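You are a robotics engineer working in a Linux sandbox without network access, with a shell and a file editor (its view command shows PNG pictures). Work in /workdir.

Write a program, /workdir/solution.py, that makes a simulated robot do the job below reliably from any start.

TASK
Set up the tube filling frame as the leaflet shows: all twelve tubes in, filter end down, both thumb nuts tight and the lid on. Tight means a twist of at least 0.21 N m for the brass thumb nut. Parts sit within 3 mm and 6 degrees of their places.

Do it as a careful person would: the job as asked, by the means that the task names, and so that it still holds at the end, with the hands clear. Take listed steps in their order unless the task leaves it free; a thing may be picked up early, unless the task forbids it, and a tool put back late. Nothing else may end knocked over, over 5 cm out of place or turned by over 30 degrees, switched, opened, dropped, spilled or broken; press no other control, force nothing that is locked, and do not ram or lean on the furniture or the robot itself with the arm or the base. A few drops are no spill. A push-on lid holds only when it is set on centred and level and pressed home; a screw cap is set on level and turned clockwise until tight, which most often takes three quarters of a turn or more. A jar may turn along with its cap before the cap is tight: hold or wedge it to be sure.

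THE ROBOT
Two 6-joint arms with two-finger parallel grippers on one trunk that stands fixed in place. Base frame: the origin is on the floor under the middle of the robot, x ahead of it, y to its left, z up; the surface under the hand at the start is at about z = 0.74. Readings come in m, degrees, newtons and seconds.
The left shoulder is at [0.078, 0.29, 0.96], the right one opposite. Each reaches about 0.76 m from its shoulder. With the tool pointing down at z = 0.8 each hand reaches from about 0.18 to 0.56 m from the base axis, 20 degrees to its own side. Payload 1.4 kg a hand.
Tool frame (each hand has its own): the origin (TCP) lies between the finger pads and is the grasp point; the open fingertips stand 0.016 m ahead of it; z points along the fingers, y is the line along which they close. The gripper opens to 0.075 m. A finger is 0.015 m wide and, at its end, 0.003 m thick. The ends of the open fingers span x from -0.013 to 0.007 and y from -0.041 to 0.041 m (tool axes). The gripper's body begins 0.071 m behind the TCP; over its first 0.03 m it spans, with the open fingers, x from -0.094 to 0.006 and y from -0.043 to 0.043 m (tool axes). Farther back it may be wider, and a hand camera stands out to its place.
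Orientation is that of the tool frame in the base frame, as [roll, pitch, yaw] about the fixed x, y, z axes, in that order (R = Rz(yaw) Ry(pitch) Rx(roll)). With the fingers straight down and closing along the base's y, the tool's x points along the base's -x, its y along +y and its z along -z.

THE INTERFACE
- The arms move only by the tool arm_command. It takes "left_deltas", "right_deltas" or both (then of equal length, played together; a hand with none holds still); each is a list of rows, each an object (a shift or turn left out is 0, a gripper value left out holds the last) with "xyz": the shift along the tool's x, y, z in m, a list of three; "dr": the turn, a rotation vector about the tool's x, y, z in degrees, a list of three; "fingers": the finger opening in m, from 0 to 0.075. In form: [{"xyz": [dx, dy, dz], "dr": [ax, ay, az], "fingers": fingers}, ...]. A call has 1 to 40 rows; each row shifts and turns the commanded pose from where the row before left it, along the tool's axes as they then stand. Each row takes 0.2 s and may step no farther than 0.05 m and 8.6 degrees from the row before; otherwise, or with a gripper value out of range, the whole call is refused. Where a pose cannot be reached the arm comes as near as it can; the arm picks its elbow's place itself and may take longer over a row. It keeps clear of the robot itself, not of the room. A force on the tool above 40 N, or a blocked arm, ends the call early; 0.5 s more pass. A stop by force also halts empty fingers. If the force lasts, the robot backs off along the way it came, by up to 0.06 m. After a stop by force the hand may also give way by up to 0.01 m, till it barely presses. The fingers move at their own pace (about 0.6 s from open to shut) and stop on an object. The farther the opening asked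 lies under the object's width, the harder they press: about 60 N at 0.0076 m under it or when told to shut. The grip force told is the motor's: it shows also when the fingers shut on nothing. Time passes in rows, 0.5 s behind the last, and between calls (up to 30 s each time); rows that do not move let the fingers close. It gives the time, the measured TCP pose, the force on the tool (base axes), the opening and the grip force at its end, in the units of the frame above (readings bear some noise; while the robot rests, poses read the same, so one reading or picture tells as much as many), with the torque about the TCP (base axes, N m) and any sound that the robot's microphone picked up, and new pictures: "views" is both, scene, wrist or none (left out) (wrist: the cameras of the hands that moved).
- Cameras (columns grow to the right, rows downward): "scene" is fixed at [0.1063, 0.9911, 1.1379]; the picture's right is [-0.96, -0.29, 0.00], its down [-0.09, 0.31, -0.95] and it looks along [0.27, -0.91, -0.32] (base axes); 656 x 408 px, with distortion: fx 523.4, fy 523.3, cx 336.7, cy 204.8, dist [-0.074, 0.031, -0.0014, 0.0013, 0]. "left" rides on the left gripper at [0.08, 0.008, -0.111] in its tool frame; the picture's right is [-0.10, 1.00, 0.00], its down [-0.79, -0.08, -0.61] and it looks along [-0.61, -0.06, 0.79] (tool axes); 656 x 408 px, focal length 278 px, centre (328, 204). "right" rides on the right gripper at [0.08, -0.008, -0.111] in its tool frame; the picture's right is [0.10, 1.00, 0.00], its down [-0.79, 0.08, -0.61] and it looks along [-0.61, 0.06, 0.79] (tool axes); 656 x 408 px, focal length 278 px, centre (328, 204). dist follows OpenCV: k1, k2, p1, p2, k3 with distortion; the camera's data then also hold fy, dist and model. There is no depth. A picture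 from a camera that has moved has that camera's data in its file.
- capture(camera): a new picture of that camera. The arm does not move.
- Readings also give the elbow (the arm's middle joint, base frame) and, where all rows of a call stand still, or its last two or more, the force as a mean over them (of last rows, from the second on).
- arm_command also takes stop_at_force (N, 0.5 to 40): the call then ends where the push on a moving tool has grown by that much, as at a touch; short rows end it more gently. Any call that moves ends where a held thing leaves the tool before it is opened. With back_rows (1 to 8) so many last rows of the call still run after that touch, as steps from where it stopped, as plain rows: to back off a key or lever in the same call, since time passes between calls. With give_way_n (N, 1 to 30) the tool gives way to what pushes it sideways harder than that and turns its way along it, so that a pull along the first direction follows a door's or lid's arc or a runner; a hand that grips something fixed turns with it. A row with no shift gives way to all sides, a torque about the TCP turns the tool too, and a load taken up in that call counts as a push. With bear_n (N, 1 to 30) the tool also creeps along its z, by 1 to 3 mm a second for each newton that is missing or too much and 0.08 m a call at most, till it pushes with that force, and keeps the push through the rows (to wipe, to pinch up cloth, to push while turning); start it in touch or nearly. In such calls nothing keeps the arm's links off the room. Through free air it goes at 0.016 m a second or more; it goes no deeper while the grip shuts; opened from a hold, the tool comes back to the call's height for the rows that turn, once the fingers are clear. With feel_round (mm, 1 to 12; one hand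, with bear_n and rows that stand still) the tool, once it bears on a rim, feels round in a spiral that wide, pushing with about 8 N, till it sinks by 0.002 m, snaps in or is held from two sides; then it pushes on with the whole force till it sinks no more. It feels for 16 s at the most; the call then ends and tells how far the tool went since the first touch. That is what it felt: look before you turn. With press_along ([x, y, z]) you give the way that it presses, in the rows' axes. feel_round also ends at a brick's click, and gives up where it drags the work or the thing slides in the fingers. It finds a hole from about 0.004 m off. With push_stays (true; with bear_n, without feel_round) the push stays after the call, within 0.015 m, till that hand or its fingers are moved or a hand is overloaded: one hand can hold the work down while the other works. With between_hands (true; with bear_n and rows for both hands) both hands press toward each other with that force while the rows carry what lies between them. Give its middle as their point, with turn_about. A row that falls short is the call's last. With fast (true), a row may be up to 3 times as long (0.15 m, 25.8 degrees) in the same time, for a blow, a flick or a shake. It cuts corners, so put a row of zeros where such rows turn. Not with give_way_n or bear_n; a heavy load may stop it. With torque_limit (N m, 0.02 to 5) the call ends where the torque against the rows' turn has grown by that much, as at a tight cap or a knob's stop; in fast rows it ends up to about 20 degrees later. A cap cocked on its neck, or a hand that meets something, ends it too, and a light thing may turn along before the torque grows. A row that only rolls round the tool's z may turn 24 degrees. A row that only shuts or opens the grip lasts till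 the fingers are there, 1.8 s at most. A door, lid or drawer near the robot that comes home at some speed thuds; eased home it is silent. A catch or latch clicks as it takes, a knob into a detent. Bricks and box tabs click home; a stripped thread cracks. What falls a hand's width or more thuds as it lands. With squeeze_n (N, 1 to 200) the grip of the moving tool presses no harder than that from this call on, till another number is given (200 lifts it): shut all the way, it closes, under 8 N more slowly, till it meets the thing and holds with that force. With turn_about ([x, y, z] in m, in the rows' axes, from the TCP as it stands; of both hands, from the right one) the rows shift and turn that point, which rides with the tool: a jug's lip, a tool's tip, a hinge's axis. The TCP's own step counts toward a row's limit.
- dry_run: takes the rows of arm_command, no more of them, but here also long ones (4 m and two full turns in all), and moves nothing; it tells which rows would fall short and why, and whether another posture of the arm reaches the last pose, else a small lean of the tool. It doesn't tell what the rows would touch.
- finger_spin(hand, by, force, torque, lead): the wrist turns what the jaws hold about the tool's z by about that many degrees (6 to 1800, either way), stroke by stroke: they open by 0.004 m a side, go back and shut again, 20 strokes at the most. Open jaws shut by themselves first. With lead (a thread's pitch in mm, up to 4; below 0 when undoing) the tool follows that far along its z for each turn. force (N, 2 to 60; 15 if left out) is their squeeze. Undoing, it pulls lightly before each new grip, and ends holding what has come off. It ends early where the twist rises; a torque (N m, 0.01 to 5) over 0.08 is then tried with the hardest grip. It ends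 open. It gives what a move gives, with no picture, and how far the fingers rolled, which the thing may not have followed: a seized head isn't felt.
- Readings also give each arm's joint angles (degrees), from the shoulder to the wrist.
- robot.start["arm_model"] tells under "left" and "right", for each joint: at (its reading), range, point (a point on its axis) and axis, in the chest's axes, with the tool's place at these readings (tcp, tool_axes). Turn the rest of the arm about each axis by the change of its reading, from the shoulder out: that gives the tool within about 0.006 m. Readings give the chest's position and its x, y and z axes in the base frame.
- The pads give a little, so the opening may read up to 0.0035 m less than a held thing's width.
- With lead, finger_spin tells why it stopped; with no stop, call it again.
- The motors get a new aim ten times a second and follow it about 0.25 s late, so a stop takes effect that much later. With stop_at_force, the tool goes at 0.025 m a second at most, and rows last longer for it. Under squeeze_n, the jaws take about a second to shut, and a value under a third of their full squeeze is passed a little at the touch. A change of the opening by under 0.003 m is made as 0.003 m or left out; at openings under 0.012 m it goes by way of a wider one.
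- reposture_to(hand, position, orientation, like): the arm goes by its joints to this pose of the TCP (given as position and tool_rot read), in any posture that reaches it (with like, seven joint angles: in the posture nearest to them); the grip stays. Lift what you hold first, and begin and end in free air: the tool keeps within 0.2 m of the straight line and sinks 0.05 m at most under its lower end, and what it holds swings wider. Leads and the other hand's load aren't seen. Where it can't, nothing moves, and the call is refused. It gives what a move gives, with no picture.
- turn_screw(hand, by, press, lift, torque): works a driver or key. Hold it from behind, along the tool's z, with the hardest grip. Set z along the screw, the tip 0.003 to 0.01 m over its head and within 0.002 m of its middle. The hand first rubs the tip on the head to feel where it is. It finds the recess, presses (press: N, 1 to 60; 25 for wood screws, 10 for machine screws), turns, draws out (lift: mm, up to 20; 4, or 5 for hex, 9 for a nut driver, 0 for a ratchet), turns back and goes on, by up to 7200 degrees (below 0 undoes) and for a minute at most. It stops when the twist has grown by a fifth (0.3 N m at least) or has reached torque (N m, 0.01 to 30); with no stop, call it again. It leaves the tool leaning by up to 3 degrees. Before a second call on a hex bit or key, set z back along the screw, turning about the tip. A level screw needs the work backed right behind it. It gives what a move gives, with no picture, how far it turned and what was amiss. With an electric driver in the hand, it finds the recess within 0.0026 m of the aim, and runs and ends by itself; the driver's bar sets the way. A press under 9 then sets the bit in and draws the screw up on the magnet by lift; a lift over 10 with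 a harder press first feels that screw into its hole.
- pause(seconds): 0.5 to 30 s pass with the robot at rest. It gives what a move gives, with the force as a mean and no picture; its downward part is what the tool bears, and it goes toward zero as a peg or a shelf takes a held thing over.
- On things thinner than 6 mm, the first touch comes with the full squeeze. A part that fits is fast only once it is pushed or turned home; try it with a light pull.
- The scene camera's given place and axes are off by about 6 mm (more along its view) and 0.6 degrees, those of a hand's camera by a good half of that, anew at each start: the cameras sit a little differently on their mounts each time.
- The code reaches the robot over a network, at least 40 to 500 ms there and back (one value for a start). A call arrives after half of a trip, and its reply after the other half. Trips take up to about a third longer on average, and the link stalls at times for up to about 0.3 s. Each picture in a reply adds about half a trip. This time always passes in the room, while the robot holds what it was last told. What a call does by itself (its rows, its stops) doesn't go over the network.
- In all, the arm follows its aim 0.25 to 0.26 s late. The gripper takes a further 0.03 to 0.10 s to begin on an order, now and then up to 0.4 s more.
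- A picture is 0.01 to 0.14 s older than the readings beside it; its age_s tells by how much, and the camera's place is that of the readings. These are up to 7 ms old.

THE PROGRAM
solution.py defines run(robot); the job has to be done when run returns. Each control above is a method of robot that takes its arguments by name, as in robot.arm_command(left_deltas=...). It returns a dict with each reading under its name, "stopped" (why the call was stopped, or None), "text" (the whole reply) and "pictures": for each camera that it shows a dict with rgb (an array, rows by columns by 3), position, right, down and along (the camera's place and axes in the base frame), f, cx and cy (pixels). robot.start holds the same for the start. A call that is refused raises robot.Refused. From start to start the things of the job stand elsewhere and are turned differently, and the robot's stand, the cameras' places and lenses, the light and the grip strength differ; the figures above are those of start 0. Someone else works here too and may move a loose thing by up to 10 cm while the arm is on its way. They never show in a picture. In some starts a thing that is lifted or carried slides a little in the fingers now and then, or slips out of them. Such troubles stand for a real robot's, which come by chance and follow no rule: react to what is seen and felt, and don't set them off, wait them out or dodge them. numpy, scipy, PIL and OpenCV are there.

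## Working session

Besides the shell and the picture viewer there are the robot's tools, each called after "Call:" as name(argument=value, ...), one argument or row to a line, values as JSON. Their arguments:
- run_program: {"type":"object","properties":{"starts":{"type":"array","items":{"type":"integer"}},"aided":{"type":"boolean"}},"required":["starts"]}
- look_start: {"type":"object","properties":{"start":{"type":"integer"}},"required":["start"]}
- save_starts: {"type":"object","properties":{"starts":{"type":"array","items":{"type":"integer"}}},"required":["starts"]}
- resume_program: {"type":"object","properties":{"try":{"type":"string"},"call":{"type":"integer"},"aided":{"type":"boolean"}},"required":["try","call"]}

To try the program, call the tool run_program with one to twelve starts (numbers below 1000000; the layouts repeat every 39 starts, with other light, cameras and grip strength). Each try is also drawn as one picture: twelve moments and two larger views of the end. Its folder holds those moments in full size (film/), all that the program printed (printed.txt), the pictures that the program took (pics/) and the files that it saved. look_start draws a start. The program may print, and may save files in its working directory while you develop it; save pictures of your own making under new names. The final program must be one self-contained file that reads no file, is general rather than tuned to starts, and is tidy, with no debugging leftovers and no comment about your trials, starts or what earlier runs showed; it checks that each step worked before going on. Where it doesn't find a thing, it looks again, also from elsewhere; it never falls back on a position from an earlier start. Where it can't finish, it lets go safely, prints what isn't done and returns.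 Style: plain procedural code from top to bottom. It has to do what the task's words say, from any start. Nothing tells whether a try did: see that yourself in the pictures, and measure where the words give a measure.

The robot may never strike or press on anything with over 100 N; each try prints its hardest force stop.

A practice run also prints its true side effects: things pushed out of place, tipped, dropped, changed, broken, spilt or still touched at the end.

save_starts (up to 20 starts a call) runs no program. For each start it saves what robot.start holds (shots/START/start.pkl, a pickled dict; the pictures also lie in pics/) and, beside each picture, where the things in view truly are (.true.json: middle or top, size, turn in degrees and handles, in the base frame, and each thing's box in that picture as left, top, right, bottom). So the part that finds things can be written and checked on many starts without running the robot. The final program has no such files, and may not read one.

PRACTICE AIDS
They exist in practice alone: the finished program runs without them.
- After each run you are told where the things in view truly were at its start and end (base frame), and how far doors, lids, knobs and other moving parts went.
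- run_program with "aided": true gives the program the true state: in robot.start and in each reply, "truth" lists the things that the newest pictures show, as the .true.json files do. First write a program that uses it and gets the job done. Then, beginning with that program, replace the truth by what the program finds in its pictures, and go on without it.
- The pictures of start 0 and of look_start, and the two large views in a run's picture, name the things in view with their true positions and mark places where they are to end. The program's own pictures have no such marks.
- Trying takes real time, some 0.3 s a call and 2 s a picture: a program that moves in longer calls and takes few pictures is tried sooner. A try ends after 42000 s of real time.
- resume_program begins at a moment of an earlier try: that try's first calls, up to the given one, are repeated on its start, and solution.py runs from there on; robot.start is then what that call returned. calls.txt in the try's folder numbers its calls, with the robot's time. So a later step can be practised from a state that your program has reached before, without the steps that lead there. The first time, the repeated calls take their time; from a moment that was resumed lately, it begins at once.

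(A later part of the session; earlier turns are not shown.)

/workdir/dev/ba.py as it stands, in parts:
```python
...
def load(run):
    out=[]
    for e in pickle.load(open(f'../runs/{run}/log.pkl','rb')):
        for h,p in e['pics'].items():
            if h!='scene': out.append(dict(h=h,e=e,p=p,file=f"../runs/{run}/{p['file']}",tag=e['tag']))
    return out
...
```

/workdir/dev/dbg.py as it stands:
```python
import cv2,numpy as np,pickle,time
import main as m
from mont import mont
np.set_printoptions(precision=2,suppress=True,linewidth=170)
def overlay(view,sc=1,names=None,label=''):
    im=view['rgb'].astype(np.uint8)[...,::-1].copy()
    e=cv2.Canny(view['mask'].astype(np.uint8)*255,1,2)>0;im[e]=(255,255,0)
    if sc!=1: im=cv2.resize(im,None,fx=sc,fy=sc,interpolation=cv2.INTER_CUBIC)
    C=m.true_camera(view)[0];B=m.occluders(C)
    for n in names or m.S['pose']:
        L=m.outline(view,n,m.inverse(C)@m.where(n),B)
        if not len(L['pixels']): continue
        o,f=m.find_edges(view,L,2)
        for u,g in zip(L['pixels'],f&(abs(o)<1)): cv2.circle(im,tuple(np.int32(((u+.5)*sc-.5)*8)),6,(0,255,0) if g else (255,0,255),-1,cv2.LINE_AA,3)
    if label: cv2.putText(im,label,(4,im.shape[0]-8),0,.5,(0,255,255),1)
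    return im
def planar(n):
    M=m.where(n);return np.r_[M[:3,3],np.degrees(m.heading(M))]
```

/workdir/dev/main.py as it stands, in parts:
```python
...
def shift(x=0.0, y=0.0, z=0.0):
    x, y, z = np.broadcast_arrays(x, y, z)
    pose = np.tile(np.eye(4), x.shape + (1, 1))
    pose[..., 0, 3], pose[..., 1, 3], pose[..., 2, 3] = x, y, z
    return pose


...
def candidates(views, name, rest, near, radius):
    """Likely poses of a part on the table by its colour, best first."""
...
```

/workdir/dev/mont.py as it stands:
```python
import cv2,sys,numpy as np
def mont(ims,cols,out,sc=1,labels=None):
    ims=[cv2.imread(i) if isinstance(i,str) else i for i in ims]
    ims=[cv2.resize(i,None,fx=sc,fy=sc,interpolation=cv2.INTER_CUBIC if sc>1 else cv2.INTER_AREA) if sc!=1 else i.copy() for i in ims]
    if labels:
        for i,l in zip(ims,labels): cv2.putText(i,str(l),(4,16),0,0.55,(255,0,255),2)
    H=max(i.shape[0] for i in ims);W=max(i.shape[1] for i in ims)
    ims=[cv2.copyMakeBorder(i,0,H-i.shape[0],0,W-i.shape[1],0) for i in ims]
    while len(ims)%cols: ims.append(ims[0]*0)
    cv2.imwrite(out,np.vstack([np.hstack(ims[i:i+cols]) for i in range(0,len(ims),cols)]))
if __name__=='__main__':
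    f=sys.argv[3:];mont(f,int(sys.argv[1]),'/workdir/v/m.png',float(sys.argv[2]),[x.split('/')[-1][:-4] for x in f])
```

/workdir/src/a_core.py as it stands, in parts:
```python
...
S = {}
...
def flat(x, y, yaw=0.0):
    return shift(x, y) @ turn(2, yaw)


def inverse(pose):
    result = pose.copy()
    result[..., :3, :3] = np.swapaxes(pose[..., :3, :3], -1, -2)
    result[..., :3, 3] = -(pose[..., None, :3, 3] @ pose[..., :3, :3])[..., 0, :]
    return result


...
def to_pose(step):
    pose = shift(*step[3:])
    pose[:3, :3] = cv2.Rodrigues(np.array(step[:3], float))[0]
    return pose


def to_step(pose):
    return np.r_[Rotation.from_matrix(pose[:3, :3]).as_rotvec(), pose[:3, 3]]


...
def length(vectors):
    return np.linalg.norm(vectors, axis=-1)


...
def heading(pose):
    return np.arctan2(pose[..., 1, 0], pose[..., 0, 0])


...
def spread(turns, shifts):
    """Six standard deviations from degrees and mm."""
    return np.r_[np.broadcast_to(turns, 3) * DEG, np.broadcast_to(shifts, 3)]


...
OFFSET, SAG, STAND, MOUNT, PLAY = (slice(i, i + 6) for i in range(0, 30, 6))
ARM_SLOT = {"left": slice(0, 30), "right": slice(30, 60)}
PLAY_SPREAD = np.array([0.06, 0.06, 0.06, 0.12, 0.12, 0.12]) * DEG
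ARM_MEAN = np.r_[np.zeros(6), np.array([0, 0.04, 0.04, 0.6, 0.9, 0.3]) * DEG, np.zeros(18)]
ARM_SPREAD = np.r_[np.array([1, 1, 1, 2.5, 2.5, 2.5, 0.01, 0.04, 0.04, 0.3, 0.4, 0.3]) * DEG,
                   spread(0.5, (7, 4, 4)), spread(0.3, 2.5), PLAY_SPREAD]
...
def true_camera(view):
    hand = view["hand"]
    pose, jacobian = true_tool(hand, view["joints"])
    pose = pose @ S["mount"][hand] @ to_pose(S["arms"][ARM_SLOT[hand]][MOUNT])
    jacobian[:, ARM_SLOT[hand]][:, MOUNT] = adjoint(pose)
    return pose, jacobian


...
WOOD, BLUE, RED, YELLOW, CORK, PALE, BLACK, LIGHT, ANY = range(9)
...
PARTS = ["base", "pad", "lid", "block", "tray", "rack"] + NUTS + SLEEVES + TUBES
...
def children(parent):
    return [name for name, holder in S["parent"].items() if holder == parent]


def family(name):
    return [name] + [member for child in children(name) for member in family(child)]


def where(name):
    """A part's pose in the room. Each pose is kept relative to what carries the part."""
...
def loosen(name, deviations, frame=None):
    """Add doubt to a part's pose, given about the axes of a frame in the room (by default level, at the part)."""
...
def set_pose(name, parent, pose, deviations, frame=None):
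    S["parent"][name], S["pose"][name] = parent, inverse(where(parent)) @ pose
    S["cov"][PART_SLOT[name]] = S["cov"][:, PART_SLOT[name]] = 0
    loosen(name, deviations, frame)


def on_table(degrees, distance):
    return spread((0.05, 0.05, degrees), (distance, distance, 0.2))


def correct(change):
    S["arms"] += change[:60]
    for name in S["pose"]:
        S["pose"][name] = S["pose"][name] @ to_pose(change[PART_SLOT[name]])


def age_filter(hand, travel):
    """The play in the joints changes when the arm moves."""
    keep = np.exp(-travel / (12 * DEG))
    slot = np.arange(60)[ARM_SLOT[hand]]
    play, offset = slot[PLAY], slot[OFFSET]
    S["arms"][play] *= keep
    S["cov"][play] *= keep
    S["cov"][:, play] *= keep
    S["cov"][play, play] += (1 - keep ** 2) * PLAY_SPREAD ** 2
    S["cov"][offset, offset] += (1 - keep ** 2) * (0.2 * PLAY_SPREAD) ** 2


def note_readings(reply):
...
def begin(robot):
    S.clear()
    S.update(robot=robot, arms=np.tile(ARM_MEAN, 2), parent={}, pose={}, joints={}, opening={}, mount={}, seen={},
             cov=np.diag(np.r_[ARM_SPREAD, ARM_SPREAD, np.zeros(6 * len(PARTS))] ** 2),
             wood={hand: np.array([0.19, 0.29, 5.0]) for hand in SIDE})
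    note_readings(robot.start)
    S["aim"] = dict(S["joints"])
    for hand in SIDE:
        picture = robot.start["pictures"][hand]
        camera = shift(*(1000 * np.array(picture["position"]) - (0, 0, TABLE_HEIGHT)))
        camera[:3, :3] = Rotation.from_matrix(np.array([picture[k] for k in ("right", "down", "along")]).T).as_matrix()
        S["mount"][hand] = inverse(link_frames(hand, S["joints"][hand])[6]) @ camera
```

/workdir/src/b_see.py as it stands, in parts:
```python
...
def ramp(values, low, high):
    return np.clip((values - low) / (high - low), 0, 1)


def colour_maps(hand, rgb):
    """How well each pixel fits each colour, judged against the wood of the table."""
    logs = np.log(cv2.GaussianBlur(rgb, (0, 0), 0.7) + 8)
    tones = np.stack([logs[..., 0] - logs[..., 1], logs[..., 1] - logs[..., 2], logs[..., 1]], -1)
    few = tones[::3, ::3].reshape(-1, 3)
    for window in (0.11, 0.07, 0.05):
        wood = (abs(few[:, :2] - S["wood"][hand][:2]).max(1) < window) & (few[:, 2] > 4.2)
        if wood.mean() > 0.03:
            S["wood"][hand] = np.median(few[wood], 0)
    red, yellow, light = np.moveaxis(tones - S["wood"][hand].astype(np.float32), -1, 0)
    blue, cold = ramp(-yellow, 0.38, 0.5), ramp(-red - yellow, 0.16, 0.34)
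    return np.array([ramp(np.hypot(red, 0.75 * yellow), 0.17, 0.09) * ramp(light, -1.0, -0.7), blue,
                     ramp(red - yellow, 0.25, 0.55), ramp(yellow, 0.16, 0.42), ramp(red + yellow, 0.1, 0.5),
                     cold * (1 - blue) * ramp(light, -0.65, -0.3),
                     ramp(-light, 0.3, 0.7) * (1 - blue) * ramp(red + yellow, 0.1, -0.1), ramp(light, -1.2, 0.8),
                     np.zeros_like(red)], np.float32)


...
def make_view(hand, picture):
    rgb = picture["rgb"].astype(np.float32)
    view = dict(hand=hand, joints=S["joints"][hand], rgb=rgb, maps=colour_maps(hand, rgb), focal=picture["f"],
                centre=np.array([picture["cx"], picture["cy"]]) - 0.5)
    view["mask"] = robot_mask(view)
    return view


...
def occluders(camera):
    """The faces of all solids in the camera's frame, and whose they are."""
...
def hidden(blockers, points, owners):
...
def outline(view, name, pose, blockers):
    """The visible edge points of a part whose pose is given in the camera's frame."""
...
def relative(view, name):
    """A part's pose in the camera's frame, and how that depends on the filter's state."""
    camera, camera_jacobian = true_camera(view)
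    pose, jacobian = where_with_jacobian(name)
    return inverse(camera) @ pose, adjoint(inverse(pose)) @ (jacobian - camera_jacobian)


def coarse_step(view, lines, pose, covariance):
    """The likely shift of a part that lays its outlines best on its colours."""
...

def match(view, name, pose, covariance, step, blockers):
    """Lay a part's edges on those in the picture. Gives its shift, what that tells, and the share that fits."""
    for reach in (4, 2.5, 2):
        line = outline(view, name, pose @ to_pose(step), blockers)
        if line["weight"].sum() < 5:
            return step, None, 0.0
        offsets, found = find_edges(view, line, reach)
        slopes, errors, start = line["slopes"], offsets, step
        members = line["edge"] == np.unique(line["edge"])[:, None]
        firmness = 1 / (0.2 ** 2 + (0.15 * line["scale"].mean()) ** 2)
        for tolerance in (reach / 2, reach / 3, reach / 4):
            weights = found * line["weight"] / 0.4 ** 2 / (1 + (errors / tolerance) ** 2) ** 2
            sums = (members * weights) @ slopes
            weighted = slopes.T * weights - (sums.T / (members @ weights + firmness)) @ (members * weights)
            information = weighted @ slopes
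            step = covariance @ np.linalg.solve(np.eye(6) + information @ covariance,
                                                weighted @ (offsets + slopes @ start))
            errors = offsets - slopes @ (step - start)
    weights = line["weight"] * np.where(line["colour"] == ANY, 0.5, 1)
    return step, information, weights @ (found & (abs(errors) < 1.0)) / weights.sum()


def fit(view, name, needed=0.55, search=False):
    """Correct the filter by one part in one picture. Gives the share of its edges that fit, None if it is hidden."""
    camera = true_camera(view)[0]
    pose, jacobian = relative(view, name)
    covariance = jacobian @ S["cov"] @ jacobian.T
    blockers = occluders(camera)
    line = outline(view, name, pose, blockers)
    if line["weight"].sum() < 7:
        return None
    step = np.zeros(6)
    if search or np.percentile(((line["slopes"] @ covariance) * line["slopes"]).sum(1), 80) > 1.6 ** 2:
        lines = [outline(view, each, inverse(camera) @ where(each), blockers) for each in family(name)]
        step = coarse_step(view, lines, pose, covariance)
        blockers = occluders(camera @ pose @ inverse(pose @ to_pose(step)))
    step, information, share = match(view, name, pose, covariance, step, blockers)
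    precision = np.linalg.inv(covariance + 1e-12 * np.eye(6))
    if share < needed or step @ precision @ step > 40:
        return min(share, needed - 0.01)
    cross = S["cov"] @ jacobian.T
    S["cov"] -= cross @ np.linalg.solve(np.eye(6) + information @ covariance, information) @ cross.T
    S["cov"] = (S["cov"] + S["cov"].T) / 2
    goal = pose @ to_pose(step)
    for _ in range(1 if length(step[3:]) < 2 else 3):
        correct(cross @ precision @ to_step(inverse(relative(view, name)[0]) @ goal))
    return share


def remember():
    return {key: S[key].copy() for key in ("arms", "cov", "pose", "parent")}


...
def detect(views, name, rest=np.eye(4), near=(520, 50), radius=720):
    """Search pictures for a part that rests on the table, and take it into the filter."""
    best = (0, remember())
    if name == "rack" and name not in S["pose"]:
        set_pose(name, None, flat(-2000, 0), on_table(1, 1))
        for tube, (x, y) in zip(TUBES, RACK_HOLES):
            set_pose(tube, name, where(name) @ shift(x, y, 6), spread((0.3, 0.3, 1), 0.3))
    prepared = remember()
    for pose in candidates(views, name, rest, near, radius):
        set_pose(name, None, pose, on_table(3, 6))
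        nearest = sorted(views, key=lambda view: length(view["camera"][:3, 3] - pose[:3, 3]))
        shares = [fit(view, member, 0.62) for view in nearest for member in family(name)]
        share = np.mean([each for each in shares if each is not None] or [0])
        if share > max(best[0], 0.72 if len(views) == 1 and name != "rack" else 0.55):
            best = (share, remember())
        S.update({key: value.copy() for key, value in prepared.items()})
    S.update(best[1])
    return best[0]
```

View /workdir/v/m.png

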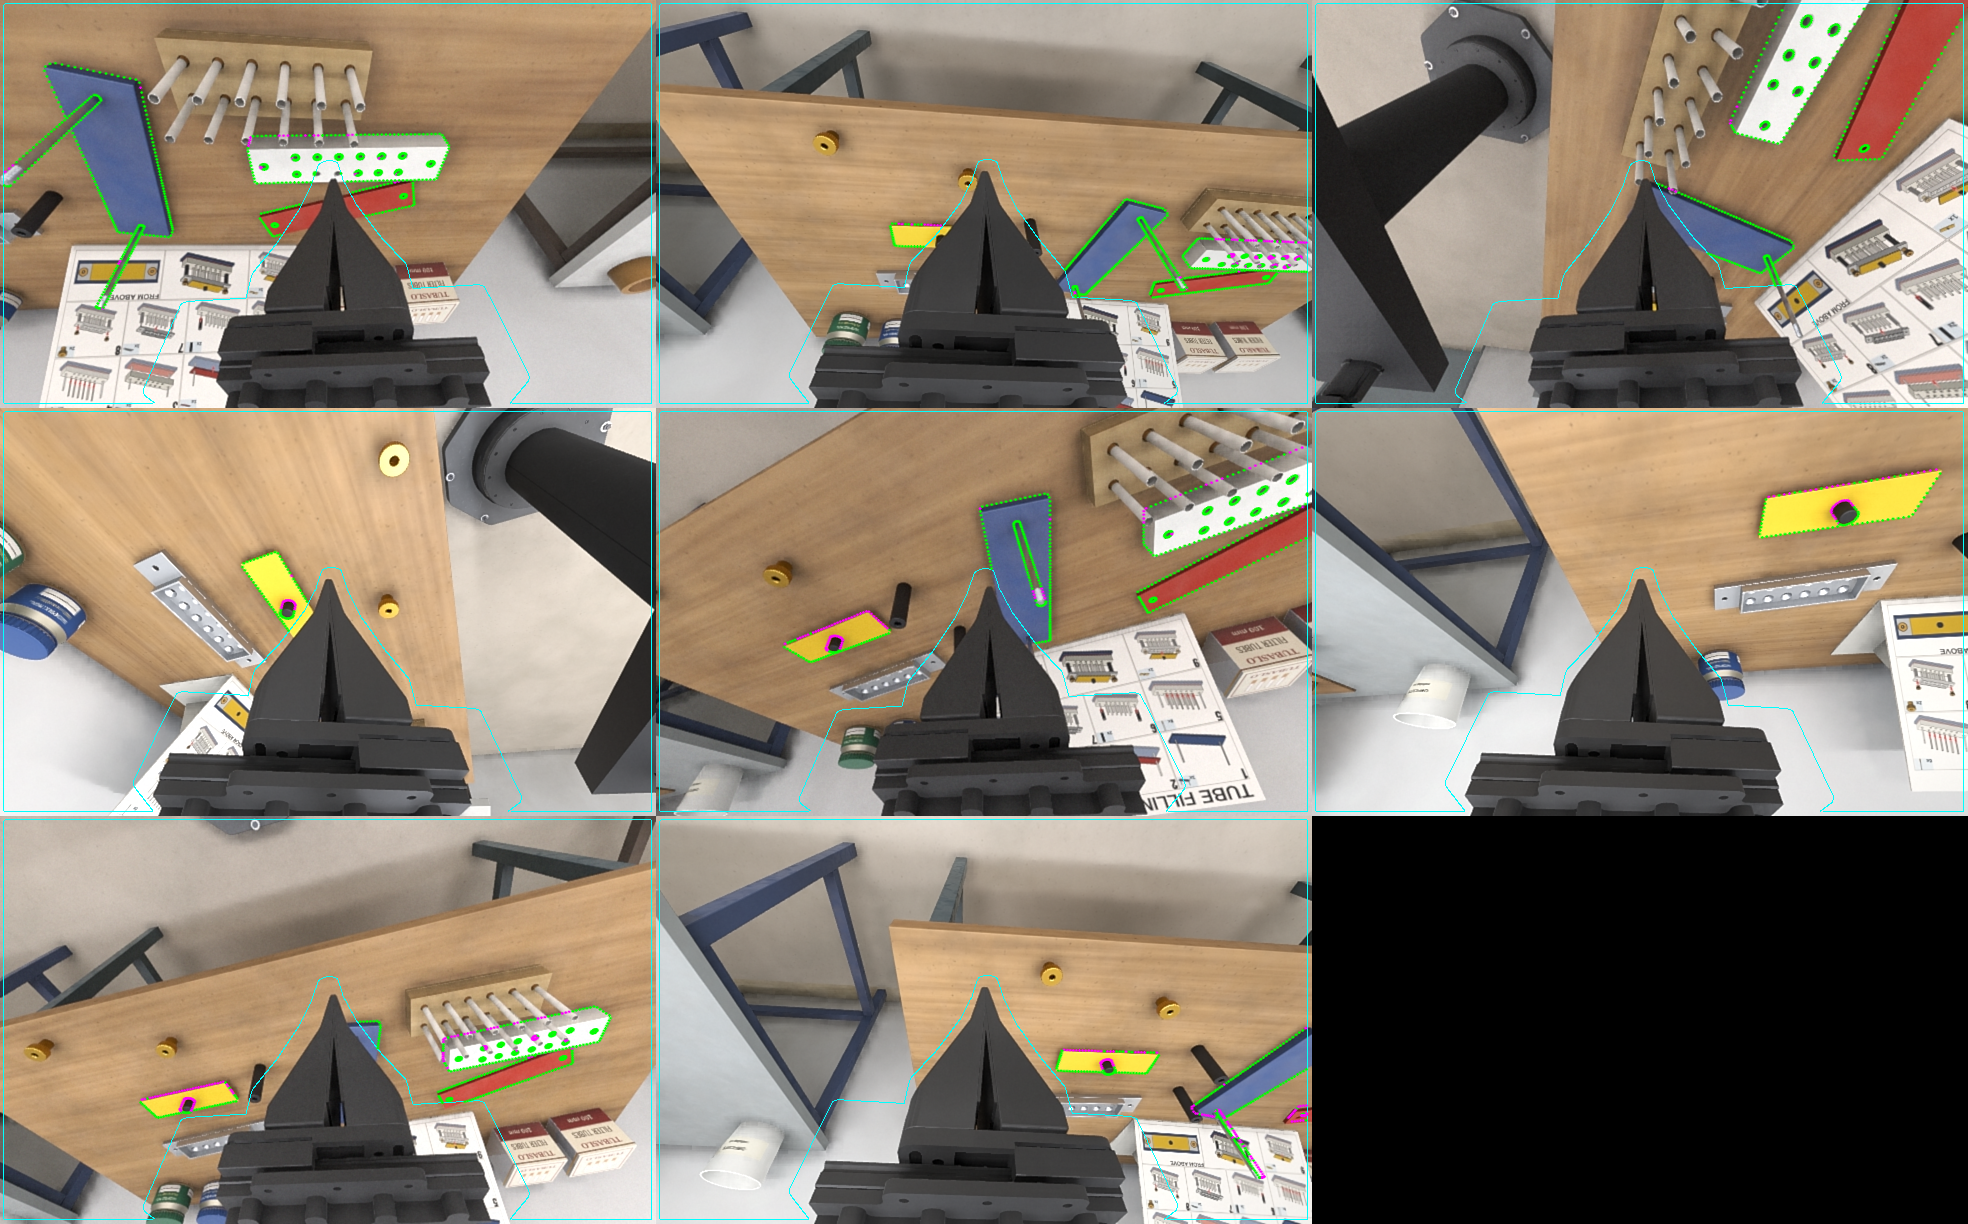

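```bash
cd /workdir/src && python3 - <<'E'
s=open('b_see.py').read()
s=s.replace('''ramp(-light, 0.3, 0.7) * (1 - blue) * ramp(red + yellow, 0.1, -0.1), ramp(light, -1.2, 0.8),''','''ramp(-light, 0.3, 0.7) * (1 - blue) * ramp(red, 0.25, 0.1), ramp(light, -1.2, 0.8),''')
s=s.replace('''def match(view, name, pose, covariance, step, blockers):''','''def match(view, name, pose, covariance, step, blockers, reaches):''')
s=s.replace('''    for reach in (4, 2.5, 2):
        line = outline(view, name, pose @ to_pose(step), blockers)''','''    for reach in reaches:
        line = outline(view, name, pose @ to_pose(step), blockers)''')
s=s.replace('''        slopes, errors, start = line["slopes"], offsets, step
''','''        found &= (line["colour"] != ANY) | (reach < 5)
        slopes, errors, start = line["slopes"], offsets, step
''')
i=s.index('def fit(');j=s.index('def remember(')
s=s[:i]+'''def fit(view, name, needed=0.6, search=False):
    """Correct the filter by one part in one picture. Gives the share of its edges that fit, None if it is hidden."""
    camera = true_camera(view)[0]
    pose, jacobian = relative(view, name)
    covariance = jacobian @ S["cov"] @ jacobian.T
    blockers = occluders(camera)
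    line = outline(view, name, pose, blockers)
    if line["weight"].sum() < 7:
        return None
    step, reaches = np.zeros(6), (3.5, 2.5, 2)
    if search or np.percentile(((line["slopes"] @ covariance) * line["slopes"]).sum(1), 80) > 1.6 ** 2:
        lines = [outline(view, each, inverse(camera) @ where(each), blockers) for each in family(name)]
        step, reaches = coarse_step(view, lines, pose, covariance), (6, 5, 4, 3, 2)
        blockers = occluders(camera @ pose @ inverse(pose @ to_pose(step)))
    step, information, share = match(view, name, pose, covariance, step, blockers, reaches)
    precision = np.linalg.inv(covariance + 1e-12 * np.eye(6))
    if share < needed or step @ precision @ step > 40:
        return min(share, needed - 0.01)
    cross = S["cov"] @ jacobian.T
    shrink(cross, covariance, information)
    goal = pose @ to_pose(step)
    for _ in range(1 if length(step[3:]) < 2 else 3):
        correct(cross @ precision @ to_step(inverse(relative(view, name)[0]) @ goal))
    S["fits"][id(view), name] = (goal, information, precision @ step)
    return share


def shrink(cross, covariance, information):
    S["cov"] -= cross @ np.linalg.solve(np.eye(6) + information @ covariance, information) @ cross.T
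    S["cov"] = (S["cov"] + S["cov"].T) / 2


def solve_afresh(views, play):
    """Run the filter anew over the fits made so far, about its present estimate, to rid it of early mistakes."""
    S["cov"][:] = 0
    S["cov"][:60, :60] = np.diag(np.tile(ARM_SPREAD, 2) ** 2)
    for name in children(None):
        pose = where(name)
        set_pose(name, None, flat(pose[0, 3], pose[1, 3], heading(pose)), on_table(10, 30))
        for child in children(name):
            loosen(child, spread((0.3, 0.3, 1), 0.3))
    change = np.r_[np.tile(ARM_MEAN, 2) - S["arms"], np.zeros(6 * len(PARTS))]
    for view in views:
        slot = np.arange(60)[ARM_SLOT[view["hand"]]][PLAY]
        S["arms"][slot] = change[slot] = S["cov"][slot] = S["cov"][:, slot] = 0
        S["cov"][slot, slot] = (play * PLAY_SPREAD) ** 2
        for name in PARTS:
            if (id(view), name) in S["fits"]:
                goal, information, pull = S["fits"][id(view), name]
                pose, jacobian = relative(view, name)
                cross = S["cov"] @ jacobian.T
                miss = pull + information @ (to_step(inverse(pose) @ goal) - jacobian @ change)
                change += cross @ np.linalg.solve(np.eye(6) + information @ jacobian @ cross, miss)
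                shrink(cross, jacobian @ cross, information)
    correct(change)


'''+s[j:]
s=s.replace('for key in ("arms", "cov", "pose", "parent")}','for key in ("arms", "cov", "pose", "parent", "fits")}')
s=s.replace('0.72 if len(views) == 1','0.78 if len(views) == 1')
open('b_see.py','w').write(s)
s=open('a_core.py').read()
s=s.replace('''def age_filter(hand, travel):''','''def age_filter(hand, travel, amount=1):''')
s=s.replace('(1 - keep ** 2) * PLAY_SPREAD ** 2','(1 - keep ** 2) * (amount * PLAY_SPREAD) ** 2')
s=s.replace('mount={}, seen={},','mount={}, fits={},')
open('a_core.py','w').write(s)
E
cd ../dev && cat > t10.py <<'E'
import sys,build
from dbg import *
import types
def loadrun(run):
    L=pickle.load(open(f'../runs/{run}/log.pkl','rb'))
    for e in L: e['pictures']={h:dict(p,rgb=cv2.imread(f"../runs/{run}/{p['file']}")[...,::-1]) for h,p in e['pics'].items()}
    return L
for s in sys.argv[1:]:
    L=loadrun(f'007_start{s}');t=time.time()
    m.begin(types.SimpleNamespace(start=L[0]));V=[]
    for e in L[2:]:
        m.note_readings(e)
        for h in m.SIDE: V.append(m.make_view(h,e['pictures'][h]))
    for ps,play in enumerate((8,4,2,1)):
      ims=[];m.S['fits'].clear()
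      for i,v in enumerate(V):
        m.age_filter(v['hand'],10,play);o=''
        for n in list(m.S['pose']):
            r=m.fit(v,n)
            if r is not None and (n[:4]!='tube'): o+=f' {n}:{r:.2f}'
        for n in ('block','pad','lid','base'):
            if n not in m.S['pose']:
                r=m.detect([v],n)
                if r: o+=f' +{n}:{r:.2f}'
        if len(sys.argv)==2 and ps in(0,3): print(i,v['hand'],o,np.degrees(m.S['arms'][m.ARM_SLOT[v['hand']]][24:]) if ps else '')
        ims.append(overlay(v))
      m.solve_afresh(V,max(1,play/2))
      if ps==1:
        print('t',round(time.time()-t,1),[(n,round(float(m.detect(V,n)),2)) for n in m.PARTS[:10] if n not in m.S['pose']])
    print(s,'time',round(time.time()-t,1),'missing',[n for n in m.PARTS[:10] if n not in m.S['pose']])
    print(' '.join(f'{n}{planar(n).round()}' for n in m.PARTS[:10] if n in m.S['pose']))
    for h in m.SIDE:
        x=m.S['arms'][m.ARM_SLOT[h]];print(h,np.degrees(x[:12]),np.degrees(x[12:15]),x[15:18],np.degrees(x[18:21]),x[21:24])
    mont(ims,3,'/workdir/v/m.png')
E
python3 t10.py 43
```

```text
0 left  +block:0.91 +pad:0.97 +base:0.97 
1 right  block:0.71 pad:0.95 base:0.73 
2 left  block:0.96 pad:1.00 base:0.97 
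3 right  +lid:1.00 
4 left  block:0.88 pad:0.99 base:0.97 lid:0.74 
5 right  lid:0.77 
6 left  block:0.80 pad:0.98 base:1.00 lid:0.69 
7 right  pad:0.95 base:0.90 lid:0.73 
t 2.9 [('tray', 0.66), ('rack', 0.0), ('nut 1', 0.9), ('nut 2', 0.81), ('sleeve 1', 0.98), ('sleeve 2', 0.95)]
0 left  block:0.91 pad:0.97 base:0.99 tray:0.44 sleeve 2:0.98 [-0.04 -0.01  0.    0.02  0.06  0.2 ]
1 right  block:0.69 pad:0.98 base:0.99 lid:0.57 tray:0.77 nut 1:0.87 nut 2:0.92 sleeve 1:1.00 [-0.01  0.   -0.01 -0.06  0.03  0.05]
2 left  block:0.95 pad:1.00 base:0.96 [ 0.11  0.03  0.01 -0.01 -0.03 -0.28]
3 right  lid:0.96 tray:0.85 nut 1:0.92 nut 2:0.50 [-0.02  0.    0.   -0.    0.02  0.07]
4 left  block:0.88 pad:0.98 base:0.96 lid:0.59 tray:0.85 nut 1:0.90 sleeve 1:1.00 [-0.09 -0.03 -0.03  0.02  0.06  0.08]
5 right  lid:0.82 tray:0.90 sleeve 2:1.00 [ 0.07 -0.   -0.    0.04 -0.05 -0.23]
6 left  block:0.81 pad:0.98 base:1.00 lid:0.58 nut 1:0.88 nut 2:0.92 sleeve 1:1.00 [ 0.02 -0.    0.   -0.03 -0.1   0.01]
7 right  pad:0.94 base:0.98 lid:0.75 tray:0.80 nut 1:0.90 nut 2:0.90 sleeve 1:0.94 sleeve 2:0.90 [-0.04  0.01  0.01  0.05  0.02  0.11]
43 time 8.1 missing ['rack']
base[637. 151.   0. 169.] pad[721. 450.  -0. -71.] lid[ 611. -167.   -0.   93.] block[604. 454.   0.  92.] tray[ 754. -174.    0.   95.] nut 1[ 468. -129.    0.  -93.] nut 2[ 425. -319.    0.  -92.] sleeve 1[567. -11.  -0. -44.] sleeve 2[690.  22.  -0.  39.]
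left [ 0.22  0.76 -0.1   2.02 -2.55  5.6   0.    0.04  0.04  0.74  0.94  0.3 ] [-0.09 -0.8   0.06] [3.38 0.53 1.86] [-0.09 -0.3  -0.1 ] [-1.05 -4.73 -6.03]
right [ 0.95  0.12 -0.12 -3.28 -0.09  1.08  0.    0.03  0.04  0.68  0.91  0.3 ] [-0.19 -0.63  0.24] [-3.2   0.09 -1.43] [0.09 0.37 0.3 ] [ 0.02 -1.05 -0.05]
```

View /workdir/v/m.png

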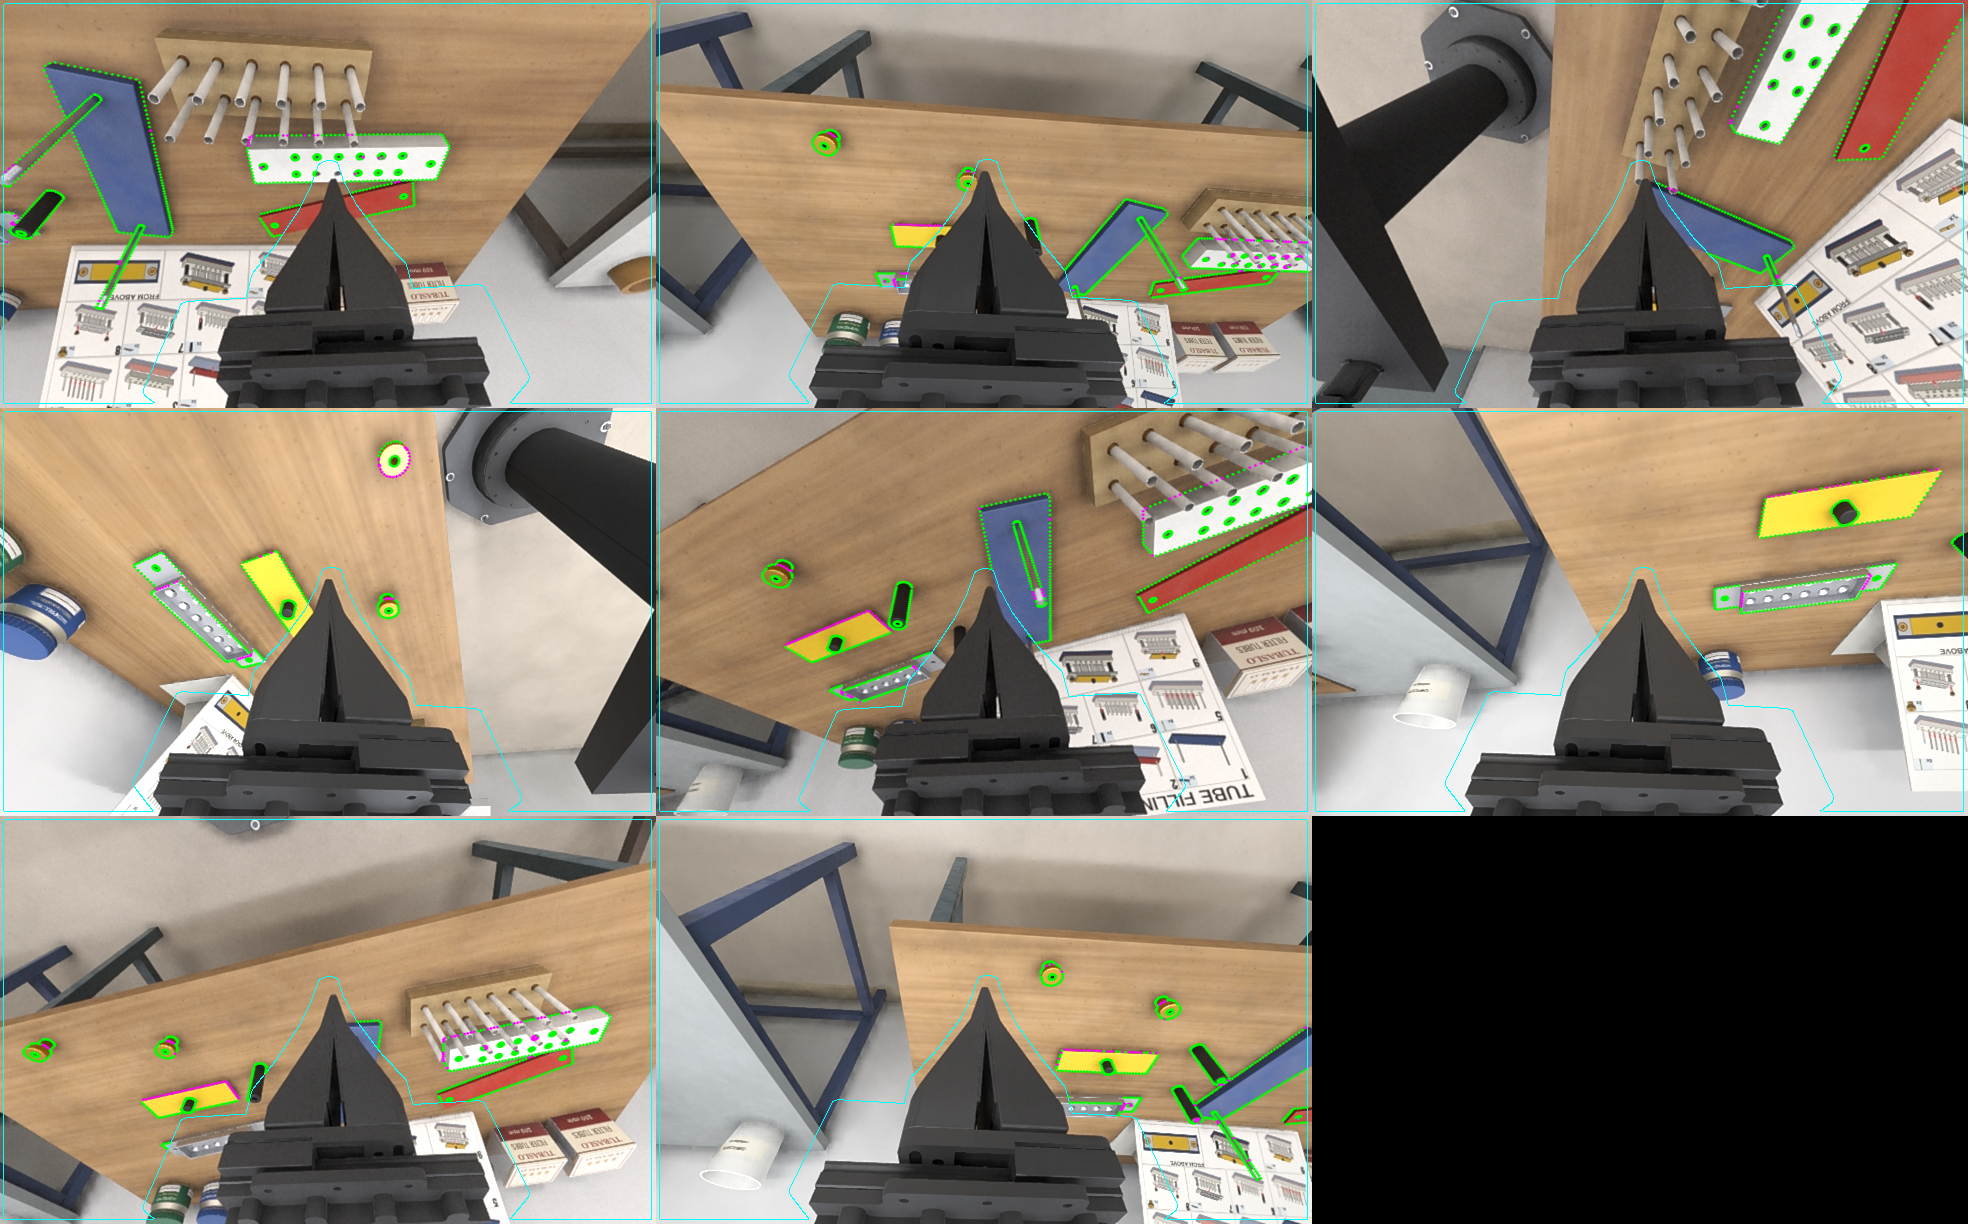

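```bash
cd /workdir/dev && cat >> t10.py <<'E'
    if len(sys.argv)==2:
        m.set_pose('rack',None,m.flat(-2000,0),m.on_table(1,1))
        for tube,(x,y) in zip(m.TUBES,m.RACK_HOLES): m.set_pose(tube,'rack',m.where('rack')@m.shift(x,y,6),m.spread((.3,.3,1),.3))
        cs=m.candidates(V,'rack',np.eye(4),(520,50),720);print([(c[:2,3],np.degrees(m.heading(c))) for c in cs])
        if cs: m.set_pose('rack',None,cs[0],m.on_table(3,6))
        ims=[overlay(v) for v in V[:3]]+[cv2.cvtColor((v['maps'][m.PALE]*255).astype(np.uint8),8) for v in V[:3]]
        a=cv2.imread('../runs/006_start0/p014_right.png');b=cv2.imread('../runs/006_start0/p015_right.png')
        ims+=[a,b,cv2.imread('../runs/006_start0/p025_right.png')]
        mont(ims,3,'/workdir/v/m.png')
E
python3 t10.py 43 | tail -1
```

```text
[(array([834.09, 159.35]), np.float64(-102.91509471469502)), (array([831.45, 126.63]), np.float64(-100.20123132051673)), (array([461.54, 330.48]), np.float64(-90.6022155189233))]
```

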